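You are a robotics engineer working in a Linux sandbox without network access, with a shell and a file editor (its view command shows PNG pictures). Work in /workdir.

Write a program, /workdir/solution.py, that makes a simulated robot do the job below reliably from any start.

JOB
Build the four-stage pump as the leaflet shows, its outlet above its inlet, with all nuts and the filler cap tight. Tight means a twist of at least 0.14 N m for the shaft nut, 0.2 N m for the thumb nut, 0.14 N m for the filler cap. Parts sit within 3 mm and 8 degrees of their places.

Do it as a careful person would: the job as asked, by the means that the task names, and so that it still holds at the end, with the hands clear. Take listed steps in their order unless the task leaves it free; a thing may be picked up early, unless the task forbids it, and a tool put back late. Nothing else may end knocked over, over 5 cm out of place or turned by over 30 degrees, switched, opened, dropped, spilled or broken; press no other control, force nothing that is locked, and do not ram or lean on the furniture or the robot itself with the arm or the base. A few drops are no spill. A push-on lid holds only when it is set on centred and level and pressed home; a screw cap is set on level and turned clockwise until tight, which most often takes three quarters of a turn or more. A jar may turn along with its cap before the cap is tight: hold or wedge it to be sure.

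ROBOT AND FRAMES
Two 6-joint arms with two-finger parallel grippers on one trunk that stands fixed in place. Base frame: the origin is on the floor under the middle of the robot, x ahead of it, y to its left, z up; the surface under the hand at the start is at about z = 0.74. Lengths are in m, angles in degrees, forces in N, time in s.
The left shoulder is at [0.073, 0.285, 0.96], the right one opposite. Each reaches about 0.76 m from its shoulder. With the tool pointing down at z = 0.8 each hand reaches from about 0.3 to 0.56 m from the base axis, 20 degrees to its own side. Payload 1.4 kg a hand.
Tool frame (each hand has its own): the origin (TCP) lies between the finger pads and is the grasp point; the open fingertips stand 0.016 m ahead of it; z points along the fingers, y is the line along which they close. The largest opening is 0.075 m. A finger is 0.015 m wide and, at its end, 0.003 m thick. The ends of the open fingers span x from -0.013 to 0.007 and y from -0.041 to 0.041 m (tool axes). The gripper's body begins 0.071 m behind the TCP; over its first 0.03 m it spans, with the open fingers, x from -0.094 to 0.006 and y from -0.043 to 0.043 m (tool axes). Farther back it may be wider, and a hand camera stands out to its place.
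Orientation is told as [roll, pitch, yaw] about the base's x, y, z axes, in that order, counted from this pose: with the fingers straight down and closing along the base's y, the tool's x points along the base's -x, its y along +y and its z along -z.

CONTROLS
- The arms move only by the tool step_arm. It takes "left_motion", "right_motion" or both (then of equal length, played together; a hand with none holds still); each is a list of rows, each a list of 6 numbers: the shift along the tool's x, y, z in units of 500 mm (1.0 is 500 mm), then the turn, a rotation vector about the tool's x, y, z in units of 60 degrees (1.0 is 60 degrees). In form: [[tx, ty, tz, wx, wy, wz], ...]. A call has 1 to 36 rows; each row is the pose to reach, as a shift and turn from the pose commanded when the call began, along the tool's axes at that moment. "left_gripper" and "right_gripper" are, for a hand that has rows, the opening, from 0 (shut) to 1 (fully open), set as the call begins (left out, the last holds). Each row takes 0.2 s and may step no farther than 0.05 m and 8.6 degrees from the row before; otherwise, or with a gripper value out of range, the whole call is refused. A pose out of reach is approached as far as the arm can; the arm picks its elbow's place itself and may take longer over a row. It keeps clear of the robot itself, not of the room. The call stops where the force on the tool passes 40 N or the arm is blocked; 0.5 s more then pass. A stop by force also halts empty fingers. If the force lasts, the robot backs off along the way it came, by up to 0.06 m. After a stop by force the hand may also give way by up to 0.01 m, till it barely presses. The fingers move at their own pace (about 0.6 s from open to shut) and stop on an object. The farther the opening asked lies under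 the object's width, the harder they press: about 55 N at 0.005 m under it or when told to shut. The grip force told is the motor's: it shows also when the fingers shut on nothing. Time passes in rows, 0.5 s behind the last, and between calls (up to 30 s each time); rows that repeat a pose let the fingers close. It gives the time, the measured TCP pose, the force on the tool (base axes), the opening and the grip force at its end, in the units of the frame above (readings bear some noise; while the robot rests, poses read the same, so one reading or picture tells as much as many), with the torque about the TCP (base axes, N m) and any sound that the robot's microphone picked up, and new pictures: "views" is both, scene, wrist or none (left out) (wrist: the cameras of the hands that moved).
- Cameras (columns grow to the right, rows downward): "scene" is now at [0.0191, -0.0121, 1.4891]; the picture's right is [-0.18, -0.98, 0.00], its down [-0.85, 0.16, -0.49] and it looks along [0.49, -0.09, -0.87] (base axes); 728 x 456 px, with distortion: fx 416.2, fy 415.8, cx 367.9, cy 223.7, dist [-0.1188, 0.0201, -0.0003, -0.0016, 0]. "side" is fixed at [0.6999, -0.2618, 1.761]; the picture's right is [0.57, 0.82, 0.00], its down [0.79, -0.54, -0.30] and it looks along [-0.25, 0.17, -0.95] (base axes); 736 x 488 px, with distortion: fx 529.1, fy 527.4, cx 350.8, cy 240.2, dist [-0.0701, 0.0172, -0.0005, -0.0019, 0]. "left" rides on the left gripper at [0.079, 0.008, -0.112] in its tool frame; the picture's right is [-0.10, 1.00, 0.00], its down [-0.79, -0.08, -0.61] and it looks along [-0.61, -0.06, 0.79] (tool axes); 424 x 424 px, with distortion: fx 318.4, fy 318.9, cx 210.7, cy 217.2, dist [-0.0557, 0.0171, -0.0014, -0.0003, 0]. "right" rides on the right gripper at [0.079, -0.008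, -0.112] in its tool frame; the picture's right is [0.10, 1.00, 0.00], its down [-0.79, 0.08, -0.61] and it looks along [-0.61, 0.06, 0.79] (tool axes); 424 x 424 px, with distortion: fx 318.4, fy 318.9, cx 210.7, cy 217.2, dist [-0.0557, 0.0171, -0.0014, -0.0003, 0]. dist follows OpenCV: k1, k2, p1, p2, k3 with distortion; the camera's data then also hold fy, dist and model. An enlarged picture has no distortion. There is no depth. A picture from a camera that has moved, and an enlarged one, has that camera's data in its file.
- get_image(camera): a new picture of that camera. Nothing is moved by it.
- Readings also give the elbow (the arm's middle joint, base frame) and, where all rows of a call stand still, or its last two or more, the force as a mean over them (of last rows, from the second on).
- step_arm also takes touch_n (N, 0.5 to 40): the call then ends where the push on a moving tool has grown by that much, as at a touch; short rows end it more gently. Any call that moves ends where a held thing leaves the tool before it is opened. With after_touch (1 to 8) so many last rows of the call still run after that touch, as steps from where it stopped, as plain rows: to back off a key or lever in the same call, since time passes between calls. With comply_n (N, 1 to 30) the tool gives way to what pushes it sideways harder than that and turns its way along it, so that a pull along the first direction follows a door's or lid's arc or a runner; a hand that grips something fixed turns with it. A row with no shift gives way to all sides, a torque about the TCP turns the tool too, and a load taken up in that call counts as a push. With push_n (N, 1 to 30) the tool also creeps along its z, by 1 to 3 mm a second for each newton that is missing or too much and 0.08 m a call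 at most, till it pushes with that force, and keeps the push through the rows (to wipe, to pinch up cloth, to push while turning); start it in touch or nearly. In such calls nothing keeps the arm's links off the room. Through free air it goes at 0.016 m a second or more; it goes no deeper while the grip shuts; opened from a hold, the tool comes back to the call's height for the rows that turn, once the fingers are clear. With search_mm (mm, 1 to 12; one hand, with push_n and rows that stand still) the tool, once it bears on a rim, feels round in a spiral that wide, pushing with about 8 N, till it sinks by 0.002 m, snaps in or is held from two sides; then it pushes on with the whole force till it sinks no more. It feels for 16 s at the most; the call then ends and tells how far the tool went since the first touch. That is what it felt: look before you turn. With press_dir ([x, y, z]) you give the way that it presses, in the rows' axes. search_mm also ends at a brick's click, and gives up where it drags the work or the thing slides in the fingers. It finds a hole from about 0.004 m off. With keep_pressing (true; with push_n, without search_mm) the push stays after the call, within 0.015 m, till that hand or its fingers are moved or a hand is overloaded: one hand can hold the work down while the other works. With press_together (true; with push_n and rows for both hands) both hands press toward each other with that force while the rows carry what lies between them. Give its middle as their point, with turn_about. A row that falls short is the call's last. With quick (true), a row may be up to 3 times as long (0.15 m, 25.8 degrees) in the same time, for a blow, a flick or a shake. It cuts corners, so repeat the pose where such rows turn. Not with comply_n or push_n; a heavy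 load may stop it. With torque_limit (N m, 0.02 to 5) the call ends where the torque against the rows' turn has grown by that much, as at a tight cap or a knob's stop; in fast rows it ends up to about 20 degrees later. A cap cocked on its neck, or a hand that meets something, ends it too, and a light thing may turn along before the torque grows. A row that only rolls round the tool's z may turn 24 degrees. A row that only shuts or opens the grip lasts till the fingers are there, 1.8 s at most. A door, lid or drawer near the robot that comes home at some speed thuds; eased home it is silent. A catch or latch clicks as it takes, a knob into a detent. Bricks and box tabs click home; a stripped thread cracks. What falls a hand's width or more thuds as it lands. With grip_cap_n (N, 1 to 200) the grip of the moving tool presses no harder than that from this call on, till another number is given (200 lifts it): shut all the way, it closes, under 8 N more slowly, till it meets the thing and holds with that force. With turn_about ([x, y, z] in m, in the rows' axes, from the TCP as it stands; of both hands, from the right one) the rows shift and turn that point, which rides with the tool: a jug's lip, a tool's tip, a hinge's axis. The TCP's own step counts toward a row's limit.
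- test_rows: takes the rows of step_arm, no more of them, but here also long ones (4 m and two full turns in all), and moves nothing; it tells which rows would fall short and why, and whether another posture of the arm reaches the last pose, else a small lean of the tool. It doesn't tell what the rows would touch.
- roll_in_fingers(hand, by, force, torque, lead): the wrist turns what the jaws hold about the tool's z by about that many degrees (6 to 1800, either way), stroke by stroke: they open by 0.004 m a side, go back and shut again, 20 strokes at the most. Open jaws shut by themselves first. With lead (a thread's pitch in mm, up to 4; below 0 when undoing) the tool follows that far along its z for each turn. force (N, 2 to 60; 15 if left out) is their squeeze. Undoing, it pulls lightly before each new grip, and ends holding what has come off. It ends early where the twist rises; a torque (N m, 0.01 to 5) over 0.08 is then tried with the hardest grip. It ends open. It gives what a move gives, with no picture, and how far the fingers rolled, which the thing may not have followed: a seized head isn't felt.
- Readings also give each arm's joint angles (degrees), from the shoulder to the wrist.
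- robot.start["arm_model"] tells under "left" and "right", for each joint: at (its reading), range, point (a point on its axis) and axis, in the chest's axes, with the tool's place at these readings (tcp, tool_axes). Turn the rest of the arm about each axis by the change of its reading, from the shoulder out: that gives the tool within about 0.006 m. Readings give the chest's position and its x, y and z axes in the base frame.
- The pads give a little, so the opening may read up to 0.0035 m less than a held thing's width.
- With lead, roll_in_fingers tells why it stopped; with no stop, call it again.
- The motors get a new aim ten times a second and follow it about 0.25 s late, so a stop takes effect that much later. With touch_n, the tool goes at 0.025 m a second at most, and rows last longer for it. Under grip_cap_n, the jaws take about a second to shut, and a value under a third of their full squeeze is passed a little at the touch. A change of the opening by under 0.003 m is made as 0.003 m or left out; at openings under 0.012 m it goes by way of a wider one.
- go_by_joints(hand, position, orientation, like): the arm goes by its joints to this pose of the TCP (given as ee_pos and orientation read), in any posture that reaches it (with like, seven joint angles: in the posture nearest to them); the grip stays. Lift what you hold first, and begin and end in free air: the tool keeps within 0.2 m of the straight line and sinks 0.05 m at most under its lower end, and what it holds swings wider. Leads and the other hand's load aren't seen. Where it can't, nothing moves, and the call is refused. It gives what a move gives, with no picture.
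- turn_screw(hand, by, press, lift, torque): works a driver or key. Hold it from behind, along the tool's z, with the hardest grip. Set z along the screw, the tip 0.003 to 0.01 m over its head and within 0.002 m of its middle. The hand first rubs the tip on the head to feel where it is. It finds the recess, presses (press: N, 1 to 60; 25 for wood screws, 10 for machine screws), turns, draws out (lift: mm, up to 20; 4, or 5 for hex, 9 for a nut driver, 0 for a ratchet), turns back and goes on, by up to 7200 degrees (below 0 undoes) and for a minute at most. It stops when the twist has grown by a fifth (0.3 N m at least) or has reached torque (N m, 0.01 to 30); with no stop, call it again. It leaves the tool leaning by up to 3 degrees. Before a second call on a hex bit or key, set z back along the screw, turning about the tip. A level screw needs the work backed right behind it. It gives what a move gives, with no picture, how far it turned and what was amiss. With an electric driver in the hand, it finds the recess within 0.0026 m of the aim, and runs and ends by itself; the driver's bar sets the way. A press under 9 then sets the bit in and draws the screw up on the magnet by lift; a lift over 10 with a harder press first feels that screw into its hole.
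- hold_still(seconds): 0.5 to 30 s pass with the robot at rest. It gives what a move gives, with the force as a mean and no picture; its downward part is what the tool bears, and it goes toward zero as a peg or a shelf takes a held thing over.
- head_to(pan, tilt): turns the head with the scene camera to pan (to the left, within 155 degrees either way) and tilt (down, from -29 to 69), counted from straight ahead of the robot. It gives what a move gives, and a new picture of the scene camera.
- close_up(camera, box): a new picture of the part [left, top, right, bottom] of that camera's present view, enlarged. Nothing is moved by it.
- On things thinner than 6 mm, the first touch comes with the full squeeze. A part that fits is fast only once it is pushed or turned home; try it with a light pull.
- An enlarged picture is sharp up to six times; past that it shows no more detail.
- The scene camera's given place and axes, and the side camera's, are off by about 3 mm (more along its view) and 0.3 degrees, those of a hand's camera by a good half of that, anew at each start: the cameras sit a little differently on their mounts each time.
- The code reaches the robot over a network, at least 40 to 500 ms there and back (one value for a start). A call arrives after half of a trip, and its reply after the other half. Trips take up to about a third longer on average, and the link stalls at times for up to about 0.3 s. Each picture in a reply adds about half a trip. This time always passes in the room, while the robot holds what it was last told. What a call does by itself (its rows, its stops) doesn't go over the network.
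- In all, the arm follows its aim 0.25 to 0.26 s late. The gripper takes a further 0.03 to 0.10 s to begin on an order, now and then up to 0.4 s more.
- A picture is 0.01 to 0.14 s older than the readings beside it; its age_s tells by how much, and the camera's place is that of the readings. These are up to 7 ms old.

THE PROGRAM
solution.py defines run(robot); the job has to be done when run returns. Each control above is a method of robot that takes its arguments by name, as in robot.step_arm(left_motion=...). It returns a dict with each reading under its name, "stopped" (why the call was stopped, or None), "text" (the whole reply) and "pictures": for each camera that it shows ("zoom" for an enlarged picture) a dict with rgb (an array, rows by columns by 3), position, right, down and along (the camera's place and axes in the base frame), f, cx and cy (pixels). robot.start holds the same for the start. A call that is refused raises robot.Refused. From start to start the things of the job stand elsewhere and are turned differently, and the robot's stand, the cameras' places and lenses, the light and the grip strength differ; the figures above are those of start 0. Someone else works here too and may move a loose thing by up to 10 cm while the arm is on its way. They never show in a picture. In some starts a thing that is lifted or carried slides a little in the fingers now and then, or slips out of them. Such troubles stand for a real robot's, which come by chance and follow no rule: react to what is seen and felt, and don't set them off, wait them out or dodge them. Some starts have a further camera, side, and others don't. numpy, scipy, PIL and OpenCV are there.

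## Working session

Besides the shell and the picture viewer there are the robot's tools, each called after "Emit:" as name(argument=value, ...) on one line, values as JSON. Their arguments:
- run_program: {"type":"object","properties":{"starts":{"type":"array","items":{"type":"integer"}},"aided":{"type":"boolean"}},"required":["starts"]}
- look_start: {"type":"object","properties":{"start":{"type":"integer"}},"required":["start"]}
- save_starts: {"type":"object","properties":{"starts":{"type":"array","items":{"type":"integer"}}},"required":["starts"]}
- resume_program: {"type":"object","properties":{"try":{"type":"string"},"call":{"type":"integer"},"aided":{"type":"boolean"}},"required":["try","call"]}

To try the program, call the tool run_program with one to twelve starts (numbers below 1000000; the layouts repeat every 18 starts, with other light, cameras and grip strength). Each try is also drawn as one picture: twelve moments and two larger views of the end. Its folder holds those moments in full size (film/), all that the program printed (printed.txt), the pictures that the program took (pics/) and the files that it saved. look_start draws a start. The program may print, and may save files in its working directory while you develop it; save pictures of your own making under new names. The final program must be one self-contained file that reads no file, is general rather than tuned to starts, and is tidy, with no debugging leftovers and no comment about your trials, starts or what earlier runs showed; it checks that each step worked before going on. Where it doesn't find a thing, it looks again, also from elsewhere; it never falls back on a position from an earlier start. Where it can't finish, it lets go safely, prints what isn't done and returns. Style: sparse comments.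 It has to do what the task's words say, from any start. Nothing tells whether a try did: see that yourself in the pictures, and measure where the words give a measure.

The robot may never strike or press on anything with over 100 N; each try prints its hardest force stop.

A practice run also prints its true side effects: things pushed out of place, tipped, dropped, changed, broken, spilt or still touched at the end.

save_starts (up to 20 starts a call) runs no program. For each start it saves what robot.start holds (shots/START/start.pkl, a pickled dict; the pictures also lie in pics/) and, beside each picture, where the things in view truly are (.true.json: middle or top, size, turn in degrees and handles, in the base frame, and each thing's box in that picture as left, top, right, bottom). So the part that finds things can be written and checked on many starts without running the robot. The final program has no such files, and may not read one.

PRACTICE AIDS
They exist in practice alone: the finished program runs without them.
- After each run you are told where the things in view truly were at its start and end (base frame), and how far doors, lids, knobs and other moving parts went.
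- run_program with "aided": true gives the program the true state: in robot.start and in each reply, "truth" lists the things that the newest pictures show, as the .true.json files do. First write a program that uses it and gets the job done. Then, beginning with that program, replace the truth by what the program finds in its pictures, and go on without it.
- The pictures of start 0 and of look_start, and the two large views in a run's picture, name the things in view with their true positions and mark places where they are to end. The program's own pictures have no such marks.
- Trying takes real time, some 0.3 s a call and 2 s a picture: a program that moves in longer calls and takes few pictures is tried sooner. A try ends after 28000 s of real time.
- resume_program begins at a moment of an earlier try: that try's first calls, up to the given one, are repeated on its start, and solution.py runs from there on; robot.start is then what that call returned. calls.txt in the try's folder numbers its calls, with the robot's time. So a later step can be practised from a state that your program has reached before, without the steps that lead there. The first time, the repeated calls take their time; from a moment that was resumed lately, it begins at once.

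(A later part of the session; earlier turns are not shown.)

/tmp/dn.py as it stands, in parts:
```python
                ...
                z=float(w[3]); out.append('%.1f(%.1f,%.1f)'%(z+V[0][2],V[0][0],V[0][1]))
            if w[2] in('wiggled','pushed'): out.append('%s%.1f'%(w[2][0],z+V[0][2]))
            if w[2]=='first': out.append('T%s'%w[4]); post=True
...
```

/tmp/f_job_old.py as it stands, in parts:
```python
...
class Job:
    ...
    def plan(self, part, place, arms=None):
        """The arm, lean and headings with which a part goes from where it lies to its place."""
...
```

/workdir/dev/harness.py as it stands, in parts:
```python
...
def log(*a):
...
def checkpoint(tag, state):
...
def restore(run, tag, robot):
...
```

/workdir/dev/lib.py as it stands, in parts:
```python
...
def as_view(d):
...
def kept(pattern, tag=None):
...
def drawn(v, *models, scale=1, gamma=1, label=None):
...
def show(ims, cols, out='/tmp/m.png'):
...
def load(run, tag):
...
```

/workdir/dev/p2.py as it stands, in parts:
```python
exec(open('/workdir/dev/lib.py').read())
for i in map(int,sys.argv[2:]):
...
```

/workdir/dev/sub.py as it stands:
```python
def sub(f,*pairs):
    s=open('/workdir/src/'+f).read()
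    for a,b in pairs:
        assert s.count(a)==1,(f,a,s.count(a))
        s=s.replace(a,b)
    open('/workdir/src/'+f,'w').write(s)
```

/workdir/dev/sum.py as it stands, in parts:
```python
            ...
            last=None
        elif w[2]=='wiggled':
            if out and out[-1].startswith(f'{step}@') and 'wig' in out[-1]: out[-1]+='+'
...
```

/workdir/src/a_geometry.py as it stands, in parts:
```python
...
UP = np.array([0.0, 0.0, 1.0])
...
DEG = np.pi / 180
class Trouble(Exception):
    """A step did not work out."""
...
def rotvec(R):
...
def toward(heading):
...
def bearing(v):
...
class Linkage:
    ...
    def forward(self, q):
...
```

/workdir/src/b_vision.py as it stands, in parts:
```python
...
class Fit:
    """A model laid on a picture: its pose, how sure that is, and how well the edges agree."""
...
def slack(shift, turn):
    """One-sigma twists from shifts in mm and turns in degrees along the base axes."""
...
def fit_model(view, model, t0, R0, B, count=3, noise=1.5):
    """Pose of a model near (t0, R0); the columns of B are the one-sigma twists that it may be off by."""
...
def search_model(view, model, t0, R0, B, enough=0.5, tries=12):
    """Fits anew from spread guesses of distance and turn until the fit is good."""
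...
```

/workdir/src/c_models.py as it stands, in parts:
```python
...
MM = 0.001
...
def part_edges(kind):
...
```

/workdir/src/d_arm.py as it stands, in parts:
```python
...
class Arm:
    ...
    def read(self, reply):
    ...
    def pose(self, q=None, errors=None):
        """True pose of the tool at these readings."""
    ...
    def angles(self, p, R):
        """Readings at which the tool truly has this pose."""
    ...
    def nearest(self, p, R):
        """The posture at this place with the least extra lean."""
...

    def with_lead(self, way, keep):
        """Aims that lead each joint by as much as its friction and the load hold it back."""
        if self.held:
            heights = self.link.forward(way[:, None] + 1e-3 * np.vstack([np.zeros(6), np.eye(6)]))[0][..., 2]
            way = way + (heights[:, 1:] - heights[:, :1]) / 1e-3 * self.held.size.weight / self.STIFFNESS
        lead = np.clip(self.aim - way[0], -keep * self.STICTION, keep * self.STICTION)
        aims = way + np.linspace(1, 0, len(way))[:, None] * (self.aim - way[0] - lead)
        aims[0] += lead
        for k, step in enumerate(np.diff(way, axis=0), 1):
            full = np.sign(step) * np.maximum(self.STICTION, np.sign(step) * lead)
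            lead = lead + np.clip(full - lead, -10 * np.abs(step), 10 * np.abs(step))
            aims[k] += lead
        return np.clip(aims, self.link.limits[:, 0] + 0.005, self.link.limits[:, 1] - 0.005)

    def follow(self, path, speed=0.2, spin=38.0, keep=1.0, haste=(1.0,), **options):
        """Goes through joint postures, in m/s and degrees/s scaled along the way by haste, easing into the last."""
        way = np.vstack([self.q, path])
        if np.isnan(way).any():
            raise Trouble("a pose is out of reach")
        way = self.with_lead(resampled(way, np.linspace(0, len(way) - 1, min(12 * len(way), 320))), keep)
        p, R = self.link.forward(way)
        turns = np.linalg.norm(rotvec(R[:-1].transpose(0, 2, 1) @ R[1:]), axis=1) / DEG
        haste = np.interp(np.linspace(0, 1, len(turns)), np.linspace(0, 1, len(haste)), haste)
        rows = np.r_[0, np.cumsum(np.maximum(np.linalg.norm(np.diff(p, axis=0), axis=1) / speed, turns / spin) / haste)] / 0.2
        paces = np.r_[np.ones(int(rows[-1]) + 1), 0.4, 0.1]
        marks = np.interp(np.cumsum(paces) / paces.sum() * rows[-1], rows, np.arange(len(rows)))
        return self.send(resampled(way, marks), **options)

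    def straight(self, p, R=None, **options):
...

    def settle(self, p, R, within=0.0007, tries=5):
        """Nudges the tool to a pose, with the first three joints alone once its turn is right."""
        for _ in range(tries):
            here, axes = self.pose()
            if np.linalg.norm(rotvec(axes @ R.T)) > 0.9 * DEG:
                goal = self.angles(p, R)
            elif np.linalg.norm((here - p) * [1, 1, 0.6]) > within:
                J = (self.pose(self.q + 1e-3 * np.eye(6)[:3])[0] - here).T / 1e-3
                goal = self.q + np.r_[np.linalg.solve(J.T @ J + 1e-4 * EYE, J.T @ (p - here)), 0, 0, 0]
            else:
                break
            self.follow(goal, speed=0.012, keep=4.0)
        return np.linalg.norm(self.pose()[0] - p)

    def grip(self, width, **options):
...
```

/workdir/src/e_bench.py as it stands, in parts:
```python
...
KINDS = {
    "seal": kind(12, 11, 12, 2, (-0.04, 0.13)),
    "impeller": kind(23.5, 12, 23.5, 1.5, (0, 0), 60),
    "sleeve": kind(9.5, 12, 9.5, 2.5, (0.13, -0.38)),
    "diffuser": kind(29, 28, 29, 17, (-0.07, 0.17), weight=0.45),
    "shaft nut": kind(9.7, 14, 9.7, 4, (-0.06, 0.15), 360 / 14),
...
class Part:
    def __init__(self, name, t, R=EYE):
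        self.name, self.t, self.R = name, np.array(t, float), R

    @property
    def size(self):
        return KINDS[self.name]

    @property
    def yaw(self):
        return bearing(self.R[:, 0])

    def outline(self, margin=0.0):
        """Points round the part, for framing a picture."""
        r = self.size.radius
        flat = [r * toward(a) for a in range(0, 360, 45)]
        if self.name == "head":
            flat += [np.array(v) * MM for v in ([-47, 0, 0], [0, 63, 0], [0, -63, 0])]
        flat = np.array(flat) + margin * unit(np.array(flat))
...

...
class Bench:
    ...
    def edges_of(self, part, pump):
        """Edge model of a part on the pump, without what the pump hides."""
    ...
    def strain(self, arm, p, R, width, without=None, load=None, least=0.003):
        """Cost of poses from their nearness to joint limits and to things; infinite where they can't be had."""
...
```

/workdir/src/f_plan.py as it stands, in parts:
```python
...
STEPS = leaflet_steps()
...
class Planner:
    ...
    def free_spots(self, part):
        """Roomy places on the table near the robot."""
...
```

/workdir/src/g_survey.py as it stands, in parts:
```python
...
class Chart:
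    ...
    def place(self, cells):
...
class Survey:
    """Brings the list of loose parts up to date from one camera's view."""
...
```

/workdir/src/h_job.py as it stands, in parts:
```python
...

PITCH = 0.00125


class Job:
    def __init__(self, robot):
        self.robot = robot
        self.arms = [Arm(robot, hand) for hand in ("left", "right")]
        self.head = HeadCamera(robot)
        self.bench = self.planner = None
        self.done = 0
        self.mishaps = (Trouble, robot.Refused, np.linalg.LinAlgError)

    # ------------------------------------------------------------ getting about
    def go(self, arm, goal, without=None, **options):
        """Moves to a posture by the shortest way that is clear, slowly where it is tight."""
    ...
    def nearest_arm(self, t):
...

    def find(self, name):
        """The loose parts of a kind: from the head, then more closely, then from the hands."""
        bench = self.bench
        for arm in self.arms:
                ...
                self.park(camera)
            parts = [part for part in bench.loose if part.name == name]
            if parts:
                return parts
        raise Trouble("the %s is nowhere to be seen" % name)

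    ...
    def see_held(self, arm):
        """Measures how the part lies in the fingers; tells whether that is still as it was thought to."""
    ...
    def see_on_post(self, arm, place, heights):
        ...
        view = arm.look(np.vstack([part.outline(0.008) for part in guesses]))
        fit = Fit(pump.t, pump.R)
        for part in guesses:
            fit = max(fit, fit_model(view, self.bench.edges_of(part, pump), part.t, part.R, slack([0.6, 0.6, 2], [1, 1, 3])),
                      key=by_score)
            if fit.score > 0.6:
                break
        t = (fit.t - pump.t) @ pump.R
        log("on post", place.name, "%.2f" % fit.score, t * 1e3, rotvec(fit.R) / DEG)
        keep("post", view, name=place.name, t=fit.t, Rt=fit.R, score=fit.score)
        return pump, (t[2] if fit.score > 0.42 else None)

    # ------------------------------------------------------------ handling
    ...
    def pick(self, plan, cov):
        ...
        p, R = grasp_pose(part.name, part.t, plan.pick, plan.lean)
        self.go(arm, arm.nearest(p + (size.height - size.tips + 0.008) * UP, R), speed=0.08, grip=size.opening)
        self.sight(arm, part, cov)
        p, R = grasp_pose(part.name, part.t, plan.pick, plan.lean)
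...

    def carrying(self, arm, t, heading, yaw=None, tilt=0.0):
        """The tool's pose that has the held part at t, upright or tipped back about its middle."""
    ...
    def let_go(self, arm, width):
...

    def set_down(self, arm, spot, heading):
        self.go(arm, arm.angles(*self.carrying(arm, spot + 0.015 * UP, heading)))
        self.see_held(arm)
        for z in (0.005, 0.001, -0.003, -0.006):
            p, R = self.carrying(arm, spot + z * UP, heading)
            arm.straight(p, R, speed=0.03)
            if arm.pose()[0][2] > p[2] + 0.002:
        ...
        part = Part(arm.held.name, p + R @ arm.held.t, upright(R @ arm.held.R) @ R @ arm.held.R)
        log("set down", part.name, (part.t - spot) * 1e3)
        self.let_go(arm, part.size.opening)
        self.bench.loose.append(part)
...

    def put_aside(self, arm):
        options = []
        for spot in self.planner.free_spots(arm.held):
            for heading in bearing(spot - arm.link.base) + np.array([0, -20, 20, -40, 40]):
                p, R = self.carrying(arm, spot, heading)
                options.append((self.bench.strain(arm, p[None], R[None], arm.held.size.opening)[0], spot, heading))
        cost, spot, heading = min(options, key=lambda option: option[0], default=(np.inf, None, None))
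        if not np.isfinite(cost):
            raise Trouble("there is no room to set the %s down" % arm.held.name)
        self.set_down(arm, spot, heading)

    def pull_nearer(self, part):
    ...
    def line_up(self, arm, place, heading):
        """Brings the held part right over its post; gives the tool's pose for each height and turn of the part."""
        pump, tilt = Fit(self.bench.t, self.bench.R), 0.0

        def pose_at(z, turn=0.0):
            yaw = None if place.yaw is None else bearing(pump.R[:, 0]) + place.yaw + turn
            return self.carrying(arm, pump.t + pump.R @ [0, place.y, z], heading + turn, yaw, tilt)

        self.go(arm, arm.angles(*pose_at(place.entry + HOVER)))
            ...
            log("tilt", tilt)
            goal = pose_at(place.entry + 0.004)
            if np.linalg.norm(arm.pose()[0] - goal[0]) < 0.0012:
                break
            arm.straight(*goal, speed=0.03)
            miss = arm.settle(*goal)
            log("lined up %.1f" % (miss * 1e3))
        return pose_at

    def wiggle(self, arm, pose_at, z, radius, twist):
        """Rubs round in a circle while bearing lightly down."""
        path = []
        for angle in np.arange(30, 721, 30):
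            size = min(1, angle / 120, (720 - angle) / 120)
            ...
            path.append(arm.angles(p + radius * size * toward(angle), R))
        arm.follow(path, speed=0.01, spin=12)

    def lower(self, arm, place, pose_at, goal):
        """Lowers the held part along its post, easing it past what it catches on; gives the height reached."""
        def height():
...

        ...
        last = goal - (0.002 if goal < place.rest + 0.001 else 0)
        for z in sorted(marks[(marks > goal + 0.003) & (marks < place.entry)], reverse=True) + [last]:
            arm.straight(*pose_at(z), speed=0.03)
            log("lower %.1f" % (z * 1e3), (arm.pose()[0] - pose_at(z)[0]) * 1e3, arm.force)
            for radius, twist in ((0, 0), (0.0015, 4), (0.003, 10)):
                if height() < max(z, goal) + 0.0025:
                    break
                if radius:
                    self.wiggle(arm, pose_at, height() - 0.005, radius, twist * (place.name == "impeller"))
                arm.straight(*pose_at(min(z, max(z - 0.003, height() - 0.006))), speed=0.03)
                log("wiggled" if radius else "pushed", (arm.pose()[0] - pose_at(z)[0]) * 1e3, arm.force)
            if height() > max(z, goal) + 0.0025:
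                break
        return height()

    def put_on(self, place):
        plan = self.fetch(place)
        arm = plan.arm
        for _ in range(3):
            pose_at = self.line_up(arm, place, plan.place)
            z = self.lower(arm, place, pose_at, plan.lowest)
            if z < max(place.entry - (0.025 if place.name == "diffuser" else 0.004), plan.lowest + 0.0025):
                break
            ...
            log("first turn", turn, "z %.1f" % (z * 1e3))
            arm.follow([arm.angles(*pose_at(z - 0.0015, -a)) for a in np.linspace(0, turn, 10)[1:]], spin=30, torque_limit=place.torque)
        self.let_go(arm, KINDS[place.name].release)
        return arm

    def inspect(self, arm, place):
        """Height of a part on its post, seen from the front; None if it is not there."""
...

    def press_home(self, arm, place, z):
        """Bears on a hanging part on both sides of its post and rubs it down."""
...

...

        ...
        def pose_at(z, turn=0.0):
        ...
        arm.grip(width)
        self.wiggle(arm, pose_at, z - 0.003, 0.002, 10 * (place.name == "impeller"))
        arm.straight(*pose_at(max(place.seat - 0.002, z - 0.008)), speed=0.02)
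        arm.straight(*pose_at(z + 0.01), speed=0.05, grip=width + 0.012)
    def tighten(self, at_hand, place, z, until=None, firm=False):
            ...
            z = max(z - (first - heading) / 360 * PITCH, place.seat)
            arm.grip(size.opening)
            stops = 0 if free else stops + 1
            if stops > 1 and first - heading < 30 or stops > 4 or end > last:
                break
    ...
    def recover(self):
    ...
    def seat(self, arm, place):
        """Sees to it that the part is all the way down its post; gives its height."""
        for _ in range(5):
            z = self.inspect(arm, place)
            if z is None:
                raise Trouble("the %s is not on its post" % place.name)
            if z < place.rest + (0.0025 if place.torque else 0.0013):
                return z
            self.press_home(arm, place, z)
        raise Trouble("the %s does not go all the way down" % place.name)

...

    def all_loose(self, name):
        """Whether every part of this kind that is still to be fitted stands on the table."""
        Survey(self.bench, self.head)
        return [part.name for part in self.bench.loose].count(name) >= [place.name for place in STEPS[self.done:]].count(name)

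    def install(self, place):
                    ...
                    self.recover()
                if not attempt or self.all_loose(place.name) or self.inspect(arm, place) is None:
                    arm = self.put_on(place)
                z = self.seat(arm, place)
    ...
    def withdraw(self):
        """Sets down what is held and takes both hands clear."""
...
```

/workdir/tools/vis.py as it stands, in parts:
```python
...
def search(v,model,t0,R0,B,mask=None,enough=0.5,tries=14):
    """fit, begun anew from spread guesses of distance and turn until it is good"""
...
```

```bash
cd /workdir; awk '$1>=575 && $1<=609' runs/033_start214/log.txt | grep -v identify | cut -c1-160; python3 /tmp/dl.py '033*' | cut -c1-260; cat > /tmp/c1.py <<'E'
exec(open('/workdir/dev/lib.py').read())
np.set_printoptions(precision=1)
job=load('033_start214','t9.0'); bench=job.bench; ims=[]
K=[d for d in kept('033_start214',('post','pump')) if 598<=d['call']<=608]
for k,d in enumerate(K):
    if d['tag']!='post': continue
    pump=Fit(K[k-1]['t'],K[k-1]['Rt']); v=as_view(d); best=Fit(0,0)
    for z in (0.106,0.111,0.116):
        part=Part('diffuser',pump.t+pump.R@[0,0,z],pump.R)
        best=max(best,search_model(v,bench.edges_of(part,pump),part.t,part.R,slack([1.2,1.2,2],[5,5,3]),0.6,4),key=by_score)
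    print(d['call'],'%.2f'%d['score'],'%.2f'%best.score,(best.t-pump.t)@pump.R*1e3,rotvec(best.R)/DEG)
    ims.append(drawn(v,(part_edges('diffuser'),best.t,best.R)))
show(ims,4)
E
python3 /tmp/c1.py
```

```text
 580  1061 lined up 6.6
 581  1061 held diffuser 0.76 [-0.01 -0.01 -0.  ] [ 0.02 -0.02 -0.01]
 582  1061 pump 0.58 [ 0.94 -1.21 -0.27] [-0.08 -0.1  -0.1 ]
 582  1061 tilt 0.0
 586  1070 lined up 0.7
 587  1072 lower 151.4 [ 0.    0.42 -0.56] [ 2.8 -0.3  0.4]
 588  1074 lower 144.4 [-1.38 -1.   -1.65] [-2.6  0.3 -0.7]
 589  1076 lower 136.5 [-0.48  1.28 -0.12] [0.4 0.2 0.9]
 590  1077 lower 128.5 [ 0.47 -0.82  0.38] [ 0.6 -0.3  1.6]
 591  1079 lower 121.0 [0.82 0.51 0.27] [-2.3  0.   0.2]
 592  1081 lower 111.0 [ 0.91 -1.13  2.91] [ 3.1 -0.4  2.5]
 593  1082 pushed [ 1.05 -0.22  2.91] [2.6 0.4 2.4]
 595  1091 wiggled [ 1.06 -0.62  2.73] [-2.4  0.1  2.4]
 597  1101 wiggled [ 1.16 -1.52  2.88] [ 8.4 -1.1  4.2]
 598  1102 go left spare 1.5 [ 8.87  8.87 22.1 ]
 600  1106 pump 0.65 [0.77 0.18 0.8 ] [ 0.05  0.1  -0.01]
 601  1106 on post diffuser 0.34 [ -0.22   0.21 107.44] [ 0.46 -0.18  0.25]
 602  1106 pump 0.67 [0.83 0.2  0.79] [0.02 0.12 0.02]
 603  1106 on post diffuser 0.31 [ -0.25   0.01 112.7 ] [ 0.09 -0.45  0.27]
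 603  1106 go left spare 2.0 [21.68 21.68 27.34]
 605  1112 pump 0.65 [1.25 0.11 0.71] [-0.06  0.18  0.12]
 606  1112 on post diffuser 0.29 [  0.56  -0.15 100.99] [0.04 0.38 0.37]
 607  1112 pump 0.67 [1.24 0.21 0.57] [-0.07  0.19  0.08]
 608  1112 on post diffuser 0.28 [ -0.28  -1.06 111.1 ] [ 1.05 -0.18  0.28]
 608  1112 TROUBLE the diffuser is not on its post
 608  1112 CHECKPOINT t9.0 608
 609  1117 go left spare 2.0 [25.53 25.53 41.02]
033_start198 
   s3 r L57.5 h-0.0 low0: 
   s6 r L57.5 h-0.0 low0: 
   s9 l L57.5 h-0.0 low0: C13 C2 
   s12 l L55.0 h-0.0 low0: C25 C17 C13 C10 C2
033_start199 
   s3 l L57.5 h-0.2 low0: C14 w7 C4 w2 
   s6 l L57.5 h-0.2 low0: C13 C8 w1 
   s9 l L55.0 h-0.2 low0: C1 
   s12 l L32.5 h-60. low0: C1
033_start201 
   s3 l L57.5 h-0.2 low0: C1 
   s6 l L57.5 h-0.2 low0: C1 
   s9 l L22.5 h-60. low0: 
   s12 l L30.0 h-60. low0:
033_start205 
   s3 l L57.5 h-0.0 low0: C7 w7 w5 
   s6 l L57.5 h-0.0 low0: C2 
   s9 l L22.5 h-60. low0: C2 
   s12 l L22.5 h-50. low0: C9
033_start206 
   s3 l L57.5 h-0.2 low0: C94 C13 C9 w3 w2 
   s6 l L57.5 h-0.2 low0: C62 C35 C2 
   s9 l L55.0 h-0.2 low0: C1 
   s12 l L55.0 h-0.2 low0: C9 w9 w3
033_start207 
   s3 l L57.5 h0.05 low0: C15 w12 C12 w11 w5 
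   s6 l L57.5 h0.05 low0: C3 w3 w2 
   s9 l L55.0 h0.05 low0: 
   s12 l L57.5 h0.05 low0: C9 w8 C2
033_start209 
   s3 l L57.5 h0.11 low0: C8 w8 w2 
   s6 l L57.5 h0.11 low0: C2 
   s9 l L55.0 h0.11 low0: 
   s12 l L27.5 h-54. low0:
033_start211 
   s3 l L57.5 h-0.3 low0: C14 w7 C4 w3 w2 
   s6 l L57.5 h-0.3 low0: C2 
   s9 l L22.5 h-60. low0: C1 
   s12 r L55.0 h-0.3 low0: C11 C7 w7 w-1
033_start212 
   s3 l L57.5 h-0.1 low0: C8 w3 w0 
   s6 l L57.5 h-0.1 low0: C2 
   s9 l L55.0 h-0.1 low0: C1 
   s12 l L55.0 h-0.1 low0: C10 C1
033_start213 
   s3 l L57.5 h-0.1 low0: C16 w16 w9 C5 w4 w3 
   s6 l L57.5 h-0.1 low0: C3 w3 w3 
   s9 l L22.5 h-60. low0: C1
033_start214 
   s3 l L57.5 h0.25 low0: C6 w5 w1 
   s6 l L57.5 h0.25 low0: C1 
   s9 l L22.5 h-59. low0: C13 w13 w13 
   s9 l L25.0 h-74. low0: C23 w23 w23
033_start215 
   s3 l L57.5 h-0.0 low0: C15 w12 C12 w12 w11 
   s6 l L57.5 h-0.0 low0: C2 
   s9 l L55.0 h-0.0 low0: C30 C2
601 0.34 0.44 [  0.9  -0.2 107.6] [5.1 4.7 0.2]
603 0.31 0.47 [  0.5   0.1 107.9] [5.4 4.8 1.3]
606 0.29 0.70 [  0.2   0.5 107.6] [7.1 7.4 0.4]
608 0.28 0.69 [  0.4   0.4 107.6] [7.  7.4 0.3]
```

View /tmp/m.png

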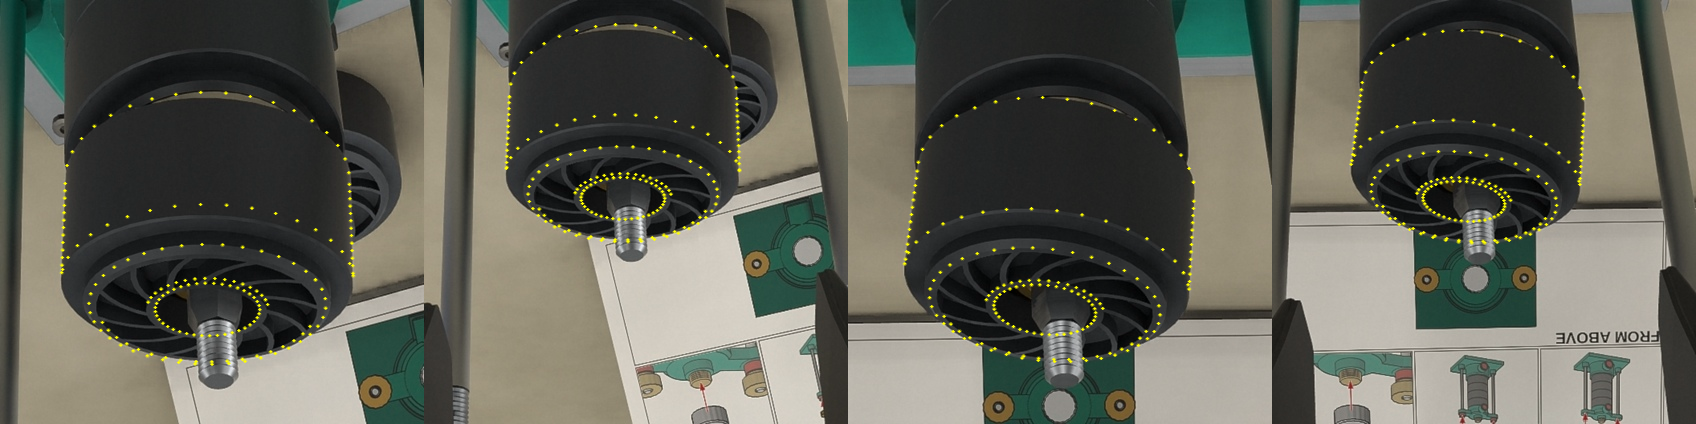

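```bash
cd /workdir; cat > /tmp/bias.py <<'E'
import re,glob,numpy as np,sys,collections
np.set_printoptions(precision=1,suppress=True)
D=collections.defaultdict(list)
for pat in sys.argv[1:]:
  for f in sorted(glob.glob('/workdir/runs/%s/log.txt'%pat)):
    cur=None; rows=[]
    for l in open(f):
        w=l.split()
        if len(w)<3: continue
        V=[np.array(v.split(),float) for v in re.findall(r'\[([-\d. e+]+)\]',l)]
        if w[2]=='plan':
            cur=(' '.join(w[3:w.index("{'cost':")-1]),w[w.index("{'cost':")-1],float(re.search(r"'lean': ([\d.]+)",l).group(1)),float(re.search(r"'place': ([-\d.]+)",l).group(1))); rows=[]
        if w[2] in('lower','wiggled','pushed') : rows.append(V[0])
        if w[2]=='on' and rows and cur:
            h=np.radians(cur[3]); v=rows[-1]
            if v[2]<4.5: D[cur[0],cur[2]>=40].append([v[0]*np.cos(h)+v[1]*np.sin(h),(-v[0]*np.sin(h)+v[1]*np.cos(h))*(1 if cur[1]=='left' else -1),v[2]])
            rows=[]
for k in sorted(D): a=np.array(D[k]); print(k,len(a),a.mean(0),a.std(0))
E
python3 /tmp/bias.py '033*' '030*' '028*'
```

```text
('cap', False) 4 [-0.  -0.8  1.4] [0.1 0.3 0.2]
('cap', True) 18 [-0.1  0.2  2.5] [0.8 0.9 0.9]
('collar', False) 28 [ 0.7 -0.3  1.7] [0.5 0.7 0.7]
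('collar', True) 19 [-0.4 -0.2  2.5] [0.6 0.8 0.7]
('diffuser', False) 26 [ 0.4 -0.   2.3] [0.7 0.8 0.8]
('diffuser', True) 68 [ 0.7 -0.3  2.9] [0.8 0.7 1. ]
('head', False) 10 [0.2 0.4 3. ] [0.7 0.7 0.9]
('head', True) 14 [-0.2  0.3  2.4] [0.6 0.7 1.1]
('impeller', False) 36 [0.3 0.2 0.4] [1.  1.  1.2]
('impeller', True) 83 [ 0.9 -0.3  1.2] [0.6 0.8 0.9]
('seal', True) 30 [-0.6  0.3 -0.1] [0.4 0.7 0.8]
('shaft nut', False) 4 [-0.7 -0.9  1.9] [0.5 0.5 1.1]
('shaft nut', True) 24 [-0.6 -0.1  2.3] [0.6 0.8 1.5]
('sleeve', False) 24 [ 0.3 -0.2  0.3] [0.5 0.6 1. ]
('sleeve', True) 66 [-0.1 -0.3  0.3] [0.9 0.7 1. ]
('thumb nut', False) 13 [ 0.6 -0.2  1.2] [0.6 0.6 0.6]
('thumb nut', True) 32 [ 0.3 -0.2  1.6] [0.9 0.8 0.8]
```

```bash
cd /workdir; awk '$1>=1478 && $1<=1503' runs/033_start206/log.txt | grep -v identify | cut -c1-260; grep -h "firm" runs/033*/log.txt | awk '{print $4,$5}' | sort | uniq -c | sort -k2,2 -k3,3n | tr '\n' ';'; echo; for r in runs/033*; do echo -n "$r "; grep "on post \(thumb\|cap\)" $r/log.txt | sed 's/.*on post//; s/\[ *[-0-9.]* *[-0-9.]* *\([-0-9.]*\) *\].*/\1/' | awk '{printf "%s:%s ", substr($1,1,1), $NF}' | tr ' ' '\n' | tail -22 | tr '\n' ' '; echo; done | cut -c1-260
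```

```text
1484  2472 go left spare 18.7 [43.7  47.69 46.83]
1486  2480 sight collar 0.90 [ 2.77  0.73 -0.87] [ 0.08  0.07 49.6 ]
1486  2480 plan collar left {'cost': 4.95, 'lean': 47.5, 'pick': -5.26, 'place': -20.26, 'lowest': 0.173}
1486  2480 go left spare 2.0 [10.27 35.65 10.27]
1488  2482 sight collar 0.81 [-0.32  0.81 -0.17] [ 0.04 -0.08 49.61]
1495  2493    >> step_arm stopped in row 1 (left hand): the force on the tool passed its limit at 40 N (the readings are from after the stop); the commanded pose is now the measured one stops so far: 1, the hardest at 40 N | stopped in row 1 (left hand): the f
1495  2493 gripped collar miss 1.6 width 16.7 [ 0.11 -0.66  1.45] [ 1.  -0.5  0.3]
1496  2495    >> step_arm None stops so far: 1, the hardest at 40 N
1496  2495 go left spare 2.0 [10.03 21.39 10.03]
1497  2499    >> step_arm None stops so far: 1, the hardest at 40 N
1499  2499 held collar 0.47 [-7.3  -0.06 -5.46] [ 0.29  4.55 -0.38]
1499  2499 TROUBLE the collar has slid in the fingers
1499  2499 CHECKPOINT t15.0 1499
1499  2499 TROUBLE there is no room to set the collar down
1499  2499 CHECKPOINT t15.1 1499
1499  2499 TROUBLE there is no room to set the collar down
1499  2499 CHECKPOINT t15.2 1499
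1499  2499 TROUBLE there is no room to set the collar down
1499  2499 CHECKPOINT t15.3 1499
1499  2499 TROUBLE there is no room to set the collar down
1499  2499 CHECKPOINT t15.4 1499
1499  2499 TROUBLE there is no room to set the collar down
1499  2499 CHECKPOINT t15.5 1499
1499  2499 TROUBLE there is no room to set the collar down
1499  2499 CHECKPOINT t15.6 1499
1499  2499 TROUBLE there is no room to set the collar down
1499  2499 CHECKPOINT t15.7 1499
1500  2499 stands 0.64 [ 1.13  0.04 -0.2 ]
      1 False 1;      1 False 2;      1 False 3;      1 False 4;      2 False 6;      2 False 9;      1 False 10;      2 False 11;      1 False 12;      1 False 13;      3 False 14;      1 False 15;      1 False 17;      3 False 19;      2 False 21;      1 False 22;      1 False 23;      1 False 24;      4 True 27;      3 True 28;      1 True 29;
runs/033_start198 t:188.83 t:188.55 t:186.92 t:184.9 t:182.8 t:181.88 t:181. t:181.56 t:187.81 t:187.91 t:186.17 t:184.13 t:182.27 t:180.46 t:180.41 t:181.26 t:180.67 c:185.71 c:185.34 c:182.92 c:181.62 
runs/033_start199 t:188.86 t:188.91 t:186.63 t:184.58 t:182.52 t:181.34 t:181.51 t:188.05 t:188.1 t:186.23 t:184.57 t:182.48 t:181.1 t:180.48 t:181.58 t:180.93 c:185.95 c:184.48 c:182.42 c:181.8 
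runs/033_start201 t:188.37 t:188.1 t:186.3 t:184.31 t:182.02 t:181.58 t:181.27 t:187.71 t:187.91 t:185.98 t:184.38 t:182.34 t:180.73 t:180.96 t:180.72 c:185.38 c:185.49 c:183.4 c:180.67 
runs/033_start205 t:187.47 t:187.97 t:186.2 t:184.63 t:182.37 t:182.2 t:181.71 t:180.8 t:180.64 t:187.81 t:187.84 t:185.91 t:183.88 t:181.45 t:180.71 t:181.28 t:180.23 c:185.41 c:185.47 c:183.28 c:181.39 
runs/033_start206 
runs/033_start207 t:188.11 t:188.18 t:186.51 t:184.79 t:182.58 t:182.28 t:181.8 t:181.31 t:181.06 t:188.51 t:187.91 t:186.02 t:182.86 t:182.21 t:180.8 t:180.97 t:180.58 c:185.89 c:184.44 c:183.44 c:182.24 c:181.79 
runs/033_start209 t:187.54 t:188.1 t:186.26 t:184.49 t:182.47 t:182.02 t:181.48 t:181.01 t:188.23 t:188.36 t:186.45 t:184.78 t:182.88 t:180.97 t:180.4 t:181.62 t:180.68 c:185.89 c:185.5 c:183.25 c:181.13 c:181.6 
runs/033_start211 t:187.75 t:188.23 t:186.31 t:184.24 t:182. t:181.39 t:181.19 t:187.65 t:187.81 t:186.17 t:184.49 t:182.86 t:180.94 t:180.65 t:181.05 t:180.82 c:185.73 c:185.52 c:183.1 c:181.56 c:181.47 
runs/033_start212 t:188.34 t:188.51 t:187.09 t:184.69 t:182.5 t:182.11 t:182.02 t:181.32 t:181.21 t:188.1 t:188.39 t:186.42 t:184.32 t:182.26 t:180.84 t:175.22 t:180.93 c:186.14 c:185.66 c:184.06 c:179.61 c:181.79 
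runs/033_start213 
runs/033_start214 
runs/033_start215 
```

```bash
cd /workdir; for r in runs/033*; do awk -v r=${r#runs/033_start} '$3=="CHECKPOINT"{s=$4} $3=="stroke"{p2=p1; p1=$7" "$8; t=$0; sub(/.*\] \[/,"[",t)} $3=="firm"{u=$0; sub(/.*\] \[/,"[",u); print r, "step",s, "| prev:",p2,",",p1,t, "| firm",$4,$5,u}' $r/log.txt; done | cut -c1-170
```

```text
198 step 11 | prev: 50 False , 97 False [ 0.01  0.15 -0.11] 0.0182 | firm True 28 [0.02 0.22 0.23] 0.0179
198 step 17 | prev: 66 False , 91 False [ 0.07  0.09 -0.02] 0.0243 | firm False 15 [ 0.11  0.17 -0.05] 0.0243
198 step 17 | prev: 83 False , 82 False [ 0.08  0.01 -0.11] 0.0243 | firm False 14 [0.07 0.16 0.01] 0.0243
198 step 18 | prev: 43 False , 89 False [ 0.19 -0.17 -0.15] 0.0274 | firm False 13 [ 0.13  0.   -0.19] 0.0274
199 step 11 | prev: 31 False , 80 False [0.07 0.23 0.02] 0.0181 | firm True 28 [0.06 0.02 0.15] 0.0178
199 step 17 | prev: 2 False , 93 False [-0.14 -0.02  0.13] 0.0242 | firm False 23 [0.21 0.2  0.02] 0.0244
199 step 17 | prev: 92 False , 92 False [0.1  0.08 0.  ] 0.0242 | firm False 4 [0.12 0.19 0.03] 0.0244
199 step 18 | prev: 48 False , 85 False [ 0.16 -0.05 -0.15] 0.0272 | firm False 11 [ 0.08 -0.03 -0.2 ] 0.0272
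201 step t11.0 | prev: -16 False , 41 False [ 0.02  0.   -0.07] 0.0177 | firm False 12 [ 0.02  0.02 -0.01] 0.0179
201 step 17 | prev: -35 False , 53 False [ 0.07  0.01 -0.08] 0.0247 | firm True 27 [-0.08  0.09  0.31] 0.0242
201 step 17 | prev: 34 False , 36 False [ 0.01  0.02 -0.02] 0.0242 | firm False 6 [0.16 0.04 0.03] 0.0244
201 step 18 | prev: 32 False , 44 False [-0.09 -0.2  -0.15] 0.0273 | firm False 1 [-0.15 -0.22 -0.13] 0.0273
205 step 11 | prev: 22 False , 73 False [ 0.06  0.09 -0.06] 0.0182 | firm True 28 [-0.05 -0.08  0.26] 0.0179
205 step 17 | prev: 63 False , 69 False [ 0.01 -0.03 -0.14] 0.0242 | firm False 17 [0.15 0.21 0.03] 0.0244
205 step 17 | prev: 44 False , 44 False [0.19 0.17 0.01] 0.0242 | firm False 19 [0.22 0.12 0.05] 0.0244
205 step 18 | prev: -25 False , 66 False [ 0.05  0.09 -0.2 ] 0.0271 | firm False 11 [ 0.    0.11 -0.08] 0.0271
206 step 11 | prev: -26 False , 19 False [ 0.11  0.08 -0.07] 0.018 | firm True 27 [0.12 0.03 0.33] 0.0177
207 step 11 | prev: -28 False , 6 False [ 0.13  0.04 -0.08] 0.0177 | firm False 21 [ 0.13 -0.11  0.02] 0.0179
207 step 17 | prev: 1 False , 30 False [ 0.07 -0.09 -0.14] 0.0241 | firm True 27 [0.07 0.02 0.28] 0.0241
207 step 17 | prev: 24 False , 23 False [ 0.15 -0.01  0.01] 0.0241 | firm False 3 [ 0.18 -0.02 -0.05] 0.0241
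207 step 18 | prev: 18 False , 88 False [ 0.23 -0.09 -0.19] 0.0275 | firm False 9 [ 0.2  -0.05 -0.24] 0.0272
209 step 11 | prev: -22 False , 92 False [ 0.01  0.02 -0.08] 0.0178 | firm True 29 [0.01 0.24 0.13] 0.018
209 step 17 | prev: 55 False , 104 False [ 0.    0.06 -0.13] 0.0244 | firm False 6 [0.04 0.03 0.04] 0.0244
209 step 17 | prev: 93 False , 94 False [ 0.1   0.01 -0.05] 0.0248 | firm False 24 [0.16 0.11 0.06] 0.0244
209 step 18 | prev: 91 False , 91 False [ 0.16 -0.22 -0.17] 0.0271 | firm False 10 [ 0.2  -0.18 -0.11] 0.0271
211 step 11 | prev: 5 False , 35 False [-0.07 -0.08 -0.02] 0.0176 | firm False 21 [0.1 0.  0. ] 0.0178
211 step 17 | prev: 11 False , 39 False [-0.11 -0.2  -0.05] 0.0242 | firm True 27 [-0.06 -0.02  0.4 ] 0.0244
211 step 17 | prev: 20 False , 18 False [ 0.01 -0.03 -0.06] 0.024 | firm False 14 [0.07 0.   0.05] 0.0244
211 step 18 | prev: -64 False , 37 False [-0.14 -0.26 -0.18] 0.0278 | firm False 14 [ 0.02 -0.14 -0.25] 0.0272
212 step 11 | prev: 34 False , 46 False [ 0.13  0.   -0.05] 0.0176 | firm False 19 [ 0.13 -0.05 -0.03] 0.0176
212 step 17 | prev: 80 False , 79 False [0.1  0.05 0.05] 0.0242 | firm False 19 [ 0.04 -0.08 -0.1 ] 0.0242
212 step 17 | prev: 85 False , 85 False [ 0.17 -0.09 -0.23] 0.0242 | firm False 9 [ 0.08  0.03 -0.05] 0.0242
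212 step 18 | prev: 42 False , 94 False [ 0.2  -0.15 -0.17] 0.0279 | firm False 2 [ 0.27 -0.12 -0.18] 0.0279
213 step 11 | prev: -8 False , 26 False [-0.2  -0.12 -0.13] 0.0178 | firm False 22 [ 0.2   0.08 -0.04] 0.0178
```

```bash
cd /workdir; cat > /tmp/sl.py <<'E'
import glob,pickle,numpy as np
np.set_printoptions(precision=3,suppress=True)
n=0
for f in sorted(glob.glob('/workdir/runs/*/log.txt')):
    run=f.split('/')[-2]; L=open(f).read().split('\n')
    full=sum(' gripped ' in l for l in L); n+=full
    for k,l in enumerate(L):
        if 'TROUBLE' in l and ('slipped' in l or 'slid' in l):
            c=int(l.split()[0])
            try: raw={r[0]:r[2] for r in pickle.load(open(f.replace('log.txt','raw.pkl'),'rb'))}
            except: continue
            g=[x for x in L[:k] if ' gripped ' in x][-1]; pl=[x for x in L[:k] if ' plan ' in x][-1]; hand='left' if ' left ' in pl else 'right'
            r=raw[c] if hand+'_ee_pos' in raw[c] else raw[max(j for j in raw if j<c and hand+'_ee_pos' in raw[j])]
            print(run,c,' '.join(l.split()[3:]),'| calls since grip',c-int(g.split()[0]),np.array(r[hand+'_ee_pos']), [x[10:120] for x in L[k-3:k] if '>>' in x][-1:])
print(n,'grips')
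E
python3 /tmp/sl.py | cut -c1-260
```

```text
028_start110 1275 the cap slipped out of the fingers | calls since grip 1 [ 0.304 -0.297  0.786] ['    >> step_arm stopped in row 5 (right hand): the held thing left the tool; the commanded pose is now the mea']
028_start112 995 the thumb nut slipped out of the fingers | calls since grip 1 [ 0.419 -0.152  0.796] ['    >> step_arm stopped in row 5 (left hand): the held thing left the tool; the commanded pose is now the meas']
033_start205 912 the thumb nut slipped out of the fingers | calls since grip 1 [ 0.235 -0.137  0.791] ['    >> step_arm stopped in row 5 (left hand): the held thing left the tool; the commanded pose is now the meas']
033_start206 1499 the collar has slid in the fingers | calls since grip 4 [0.587 0.004 0.956] ['    >> step_arm None stops so far: 1, the hardest at 40 N']
681 grips
```

```bash
cd /workdir; cat > /tmp/e.py <<'E'
exec(open('/workdir/dev/sub.py').read())
sub('d_arm.py',
('''    def with_lead(self, way, keep):
        """Aims that lead each joint by as much as its friction and the load hold it back."""
        if self.held:
            heights = self.link.forward(way[:, None] + 1e-3 * np.vstack([np.zeros(6), np.eye(6)]))[0][..., 2]
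            way = way + (heights[:, 1:] - heights[:, :1]) / 1e-3 * self.held.size.weight / self.STIFFNESS
''','''    def with_lead(self, way, keep, press):
        """Aims that lead each joint by as much as its friction, the load and a downward press hold it back."""
        load = (self.held.size.weight if self.held else 0.0) - press
        heights = self.link.forward(way[:, None] + 1e-3 * np.vstack([np.zeros(6), np.eye(6)]))[0][..., 2]
        way = way + (heights[:, 1:] - heights[:, :1]) / 1e-3 * load / self.STIFFNESS
'''),
('keep=1.0, haste=(1.0,), **options):','keep=1.0, press=0.0, haste=(1.0,), **options):'),
('min(12 * len(way), 320))), keep)','min(12 * len(way), 320))), keep, press)'),
('''    def settle(self, p, R, within=0.0007, tries=5):''','''    def settle(self, p, R, within=0.0007, tries=5, weights=(1, 1, 0.6)):'''),
('(here - p) * [1, 1, 0.6]','(here - p) * weights'))

sub('h_job.py',
('''PITCH = 0.00125
''','''PITCH = 0.00125
# Where to try a part on its post, ahead and aside. A push makes the soft hand slide ahead, so most fall short.
SPOTS = np.array([[-0.7, 0], [-2.5, 0], [-1, 1.7], [-1, -1.7], [1, 0],
                  [-4, 0], [-2.5, 2.7], [-2.5, -2.7], [1, 2.7], [1, -2.7]]) * MM
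LOOSE_HEIGHT = (1, 1, 0.3)
'''),
('''        self.done = 0
''','''        self.done = 0
        self.left_at = None
'''),
# on post
('''        fit = Fit(pump.t, pump.R)
        for part in guesses:
            fit = max(fit, fit_model(view, self.bench.edges_of(part, pump), part.t, part.R, slack([0.6, 0.6, 2], [1, 1, 3])),
                      key=by_score)
            if fit.score > 0.6:
                break
''','''        fit = Fit(pump.t, pump.R)
        for part in guesses:
            if fit.score < 0.6:
                B = slack([0.6, 0.6, 2], [1, 1, 3])
                fit = max(fit, fit_model(view, self.bench.edges_of(part, pump), part.t, part.R, B), key=by_score)
        for part in guesses if fit.score < 0.42 else []:
            if fit.score < 0.6:
                B = slack([1.2, 1.2, 2], [5, 5, 3])
                cocked = search_model(view, self.bench.edges_of(part, pump), part.t, part.R, B, 0.6, 3)
                fit = max(fit, cocked, key=by_score) if cocked.score > 0.5 else fit
'''),
('''        self.go(arm, arm.nearest(p + (size.height - size.tips + 0.008) * UP, R), speed=0.08, grip=size.opening)
''','''        arm.grip(size.opening)
        self.go(arm, arm.nearest(p + (size.height - size.tips + 0.008) * UP, R), speed=0.08)
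'''),
('''    def set_down(self, arm, spot, heading):
        self.go(arm, arm.angles(*self.carrying(arm, spot + 0.015 * UP, heading)))
        self.see_held(arm)
        for z in (0.005, 0.001, -0.003, -0.006):
            p, R = self.carrying(arm, spot + z * UP, heading)
''','''    def set_down(self, arm, spot, heading, tilt=0.0):
        self.go(arm, arm.angles(*self.carrying(arm, spot + 0.015 * UP, heading, tilt=tilt)))
        self.see_held(arm)
        for z in (0.005, 0.001, -0.003, -0.006):
            p, R = self.carrying(arm, spot + z * UP, heading, tilt=tilt)
'''),
('''        log("set down", part.name, (part.t - spot) * 1e3)
''','''        log("set down", part.name, (part.t - spot) * 1e3, tilt)
        part.t[2] = self.bench.level
'''),
('''        options = []
        for spot in self.planner.free_spots(arm.held):
            for heading in bearing(spot - arm.link.base) + np.array([0, -20, 20, -40, 40]):
                p, R = self.carrying(arm, spot, heading)
                options.append((self.bench.strain(arm, p[None], R[None], arm.held.size.opening)[0], spot, heading))
        cost, spot, heading = min(options, key=lambda option: option[0], default=(np.inf, None, None))
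        if not np.isfinite(cost):
            raise Trouble("there is no room to set the %s down" % arm.held.name)
        self.set_down(arm, spot, heading)
''','''        """Sets the held part on a free spot, tipped forward if the hand would meet the table otherwise."""
        options = [(spot, bearing(spot - arm.link.base) + turn)
                   for spot in self.planner.free_spots(arm.held) for turn in (0, -20, 20, -40, 40)]
        for tilt in (0, -6, -12, -20) if options else ():
            poses = [self.carrying(arm, *option, tilt=tilt) for option in options]
            cost = self.bench.strain(arm, *map(np.array, zip(*poses)), arm.held.size.opening)
            if np.isfinite(cost.min()):
                return self.set_down(arm, *options[cost.argmin()], tilt)
        raise Trouble("there is no room to set the %s down" % arm.held.name)
'''),
('''gives the tool's pose for each height and turn of the part."""''','''gives the tool's pose for each height, turn and spot."""'''),
('''        def pose_at(z, turn=0.0):
            yaw = None if place.yaw is None else bearing(pump.R[:, 0]) + place.yaw + turn
            return self.carrying(arm, pump.t + pump.R @ [0, place.y, z], heading + turn, yaw, tilt)
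''','''        def pose_at(z, turn=0.0, spot=SPOTS[0]):
            yaw = None if place.yaw is None else bearing(pump.R[:, 0]) + place.yaw + turn
            t = pump.t + pump.R @ [0, place.y, z] + spot @ toward([heading, heading + 90])
            return self.carrying(arm, t, heading + turn, yaw, tilt)
'''),
('''            goal = pose_at(place.entry + 0.004)
            if np.linalg.norm(arm.pose()[0] - goal[0]) < 0.0012:
                break
            arm.straight(*goal, speed=0.03)
            miss = arm.settle(*goal)
''','''            goal = pose_at(place.entry + 0.005)
            if np.linalg.norm((arm.pose()[0] - goal[0]) * LOOSE_HEIGHT) < 0.0011:
                break
            arm.straight(*goal, speed=0.03)
            miss = arm.settle(*goal, weights=LOOSE_HEIGHT)
'''),
('''        path = []
        for angle''','''        arm.straight(*pose_at(z), speed=0.02, press=1.3)
        path = []
        for angle'''),
('''        arm.follow(path, speed=0.01, spin=12)
''','''        arm.follow(path, speed=0.01, spin=12, press=1.3)
'''),
('''easing it past what it catches on; gives the height reached."""''','''easing it past what it catches on; gives the height and spot reached."""'''),
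('''        for z in sorted(marks[(marks > goal + 0.003) & (marks < place.entry)], reverse=True) + [last]:
            arm.straight(*pose_at(z), speed=0.03)
            log("lower %.1f" % (z * 1e3), (arm.pose()[0] - pose_at(z)[0]) * 1e3, arm.force)
            for radius, twist in ((0, 0), (0.0015, 4), (0.003, 10)):
                if height() < max(z, goal) + 0.0025:
                    break
                if radius:
                    self.wiggle(arm, pose_at, height() - 0.005, radius, twist * (place.name == "impeller"))
                arm.straight(*pose_at(min(z, max(z - 0.003, height() - 0.006))), speed=0.03)
                log("wiggled" if radius else "pushed", (arm.pose()[0] - pose_at(z)[0]) * 1e3, arm.force)
            if height() > max(z, goal) + 0.0025:
                break
        return height()
''','''        spot = SPOTS[0]
        for z in sorted(marks[(marks > goal + 0.003) & (marks < place.entry)], reverse=True) + [last]:
            arm.straight(*pose_at(z, spot=spot), speed=0.03)
            log("lower %.1f" % (z * 1e3), (arm.pose()[0] - pose_at(z)[0]) * 1e3, arm.force)
            for k in range(len(SPOTS) + 2):
                stuck = height()
                if stuck < max(z, goal) + 0.0025:
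                    break
                if k in (1, 6):
                    spot = SPOTS[0]
                    self.wiggle(arm, pose_at, stuck, 0.0017 + 0.0003 * k, (3 + k) * (place.name == "impeller"))
                elif k:
                    spot = SPOTS[k - 1 - (k > 6)]
                    arm.straight(*pose_at(stuck + 0.004, spot=spot), speed=0.03)
                    arm.settle(*pose_at(stuck + 0.004, spot=spot), tries=2, weights=LOOSE_HEIGHT)
                arm.straight(*pose_at(min(z, max(z - 0.003, stuck - 0.006)), spot=spot), speed=0.03)
                log("wiggled" if k in (1, 6) else "hopped" if k else "pushed", (arm.pose()[0] - pose_at(z)[0]) * 1e3, arm.force)
            if height() > max(z, goal) + 0.0025:
                break
        return height(), spot
'''),
('''            z = self.lower(arm, place, pose_at, plan.lowest)
''','''            z, spot = self.lower(arm, place, pose_at, plan.lowest)
'''),
('''*pose_at(z - 0.0015, -a))''','''*pose_at(z - 0.0015, -a, spot))'''),
('''        self.let_go(arm, KINDS[place.name].release)
''','''        self.left_at = z
        self.let_go(arm, KINDS[place.name].release)
'''),
('''    def press_home(self, arm, place, z):''','''    def press_home(self, arm, place, z, radius=0.003):'''),
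('''        self.wiggle(arm, pose_at, z - 0.003, 0.002, 10 * (place.name == "impeller"))
''','''        self.wiggle(arm, pose_at, z, radius, 10 * (place.name == "impeller"))
'''),
('''        for _ in range(5):
            z = self.inspect(arm, place)
            if z is None:
                raise Trouble("the %s is not on its post" % place.name)
            if z < place.rest + (0.0025 if place.torque else 0.0013):
                return z
            self.press_home(arm, place, z)
''','''        for radius in (0.002, 0.003, 0.004, 0.005, 0.003):
            z = self.inspect(arm, place)
            if z is None:
                raise Trouble("the %s is not on its post" % place.name)
            if z < place.rest + (0.0025 if place.torque else 0.0013):
                return z
            self.press_home(arm, place, z, radius)
'''))
E
python3 /tmp/e.py; sed -i 's/range(len(SPOTS) + 2)/range(len(SPOTS) + 2)/' src/h_job.py; python3 - <<'E'
for k in range(12): print(k, 'w' if k in (1,6) else (k-1-(k>6) if k else 'p'), end='; ')
E
```

```text
0 p; 1 w; 2 1; 3 2; 4 3; 5 4; 6 w; 7 5; 8 6; 9 7; 10 8; 11 9; 
```

```bash
cd /workdir; cat > /tmp/e.py <<'E'
exec(open('/workdir/dev/sub.py').read())
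sub('h_job.py',
('''    def find(self, name):
        """The loose parts of a kind: from the head, then more closely, then from the hands."""''','''    def find(self, name, count=1):
        """The loose parts of a kind: from the head, then more closely, then from the hands."""'''),
('''            parts = [part for part in bench.loose if part.name == name]
            if parts:
                return parts
''','''            if len(bench.parts(name)) >= count:
                return bench.parts(name)
'''),
('''    def put_on(self, place):
''','''    def put_on(self, place):
        self.left_at = None
'''),
('''    def all_loose(self, name):
        """Whether every part of this kind that is still to be fitted stands on the table."""
        Survey(self.bench, self.head)
        return [part.name for part in self.bench.loose].count(name) >= [place.name for place in STEPS[self.done:]].count(name)
''','''    def is_on_post(self, arm, place):
        """Whether a part has got onto this place's post: it is seen there, or was let go there and is missing."""
        unfitted = [later.name for later in STEPS[self.done:]].count(place.name)
        Survey(self.bench, self.head)
        if len(self.bench.parts(place.name)) >= unfitted:
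            return False
        if self.inspect(arm, place) is not None:
            return True
        if self.left_at is None:
            return False
        try:
            self.find(place.name, unfitted)
            return False
        except Trouble:
            self.press_home(arm, place, self.left_at, 0.004)
            return True
'''),
('''                if not attempt or self.all_loose(place.name) or self.inspect(arm, place) is None:
''','''                if not (attempt and self.is_on_post(arm, place)):
'''),
('z, radius=0.003):','z, radius):'))
sub('e_bench.py',
('''    @property
    def yaw(self):
        return bearing(self.R[:, 0])

    def solids(self):
        """What the built''','''    @property
    def yaw(self):
        return bearing(self.R[:, 0])

    def parts(self, name):
        return [part for part in self.loose if part.name == name]

    def solids(self):
        """What the built'''))
E
python3 /tmp/e.py; sed -i "s/w\[2\] in('wiggled','pushed')/w[2] in('wiggled','pushed','hopped')/" /tmp/dn.py /tmp/dl.py; grep -n "wiggled" /tmp/dl.py; sed -i "s/elif w\[2\]=='wiggled':/elif w[2] in('wiggled','hopped'):/" dev/sum.py
cat > dev/res.py <<'E'
def resume(robot, run, tag, steps=1, again=False):
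    job = restore(run, tag, robot); job.left_at = None
    for place in STEPS[job.done:job.done + steps]:
        checkpoint(job.done, job)
        if again:
            job.recover(); arm = job.nearest_arm(job.bench.t); job.left_at = again
            log('ON POST', job.is_on_post(arm, place)); log('SEAT', job.seat(arm, place))
        else: job.install(place)
        job.done += 1
    job.withdraw()
E
echo "def main(robot): resume(robot, '033_start206', 14, 2)" > /tmp/m.py; dev/build.sh dev/res.py /tmp/m.py; grep CHECKPOINT runs/033_start206/log.txt | sed -n '13,17p'
```

```text
15:            if w[2]=='wiggled':
 870  1426 CHECKPOINT 12 870
 915  1502 CHECKPOINT 13 915
 965  1575 CHECKPOINT 14 965
1066  1757 CHECKPOINT t14.0 1066
1166  1928 CHECKPOINT t14.1 1166
```

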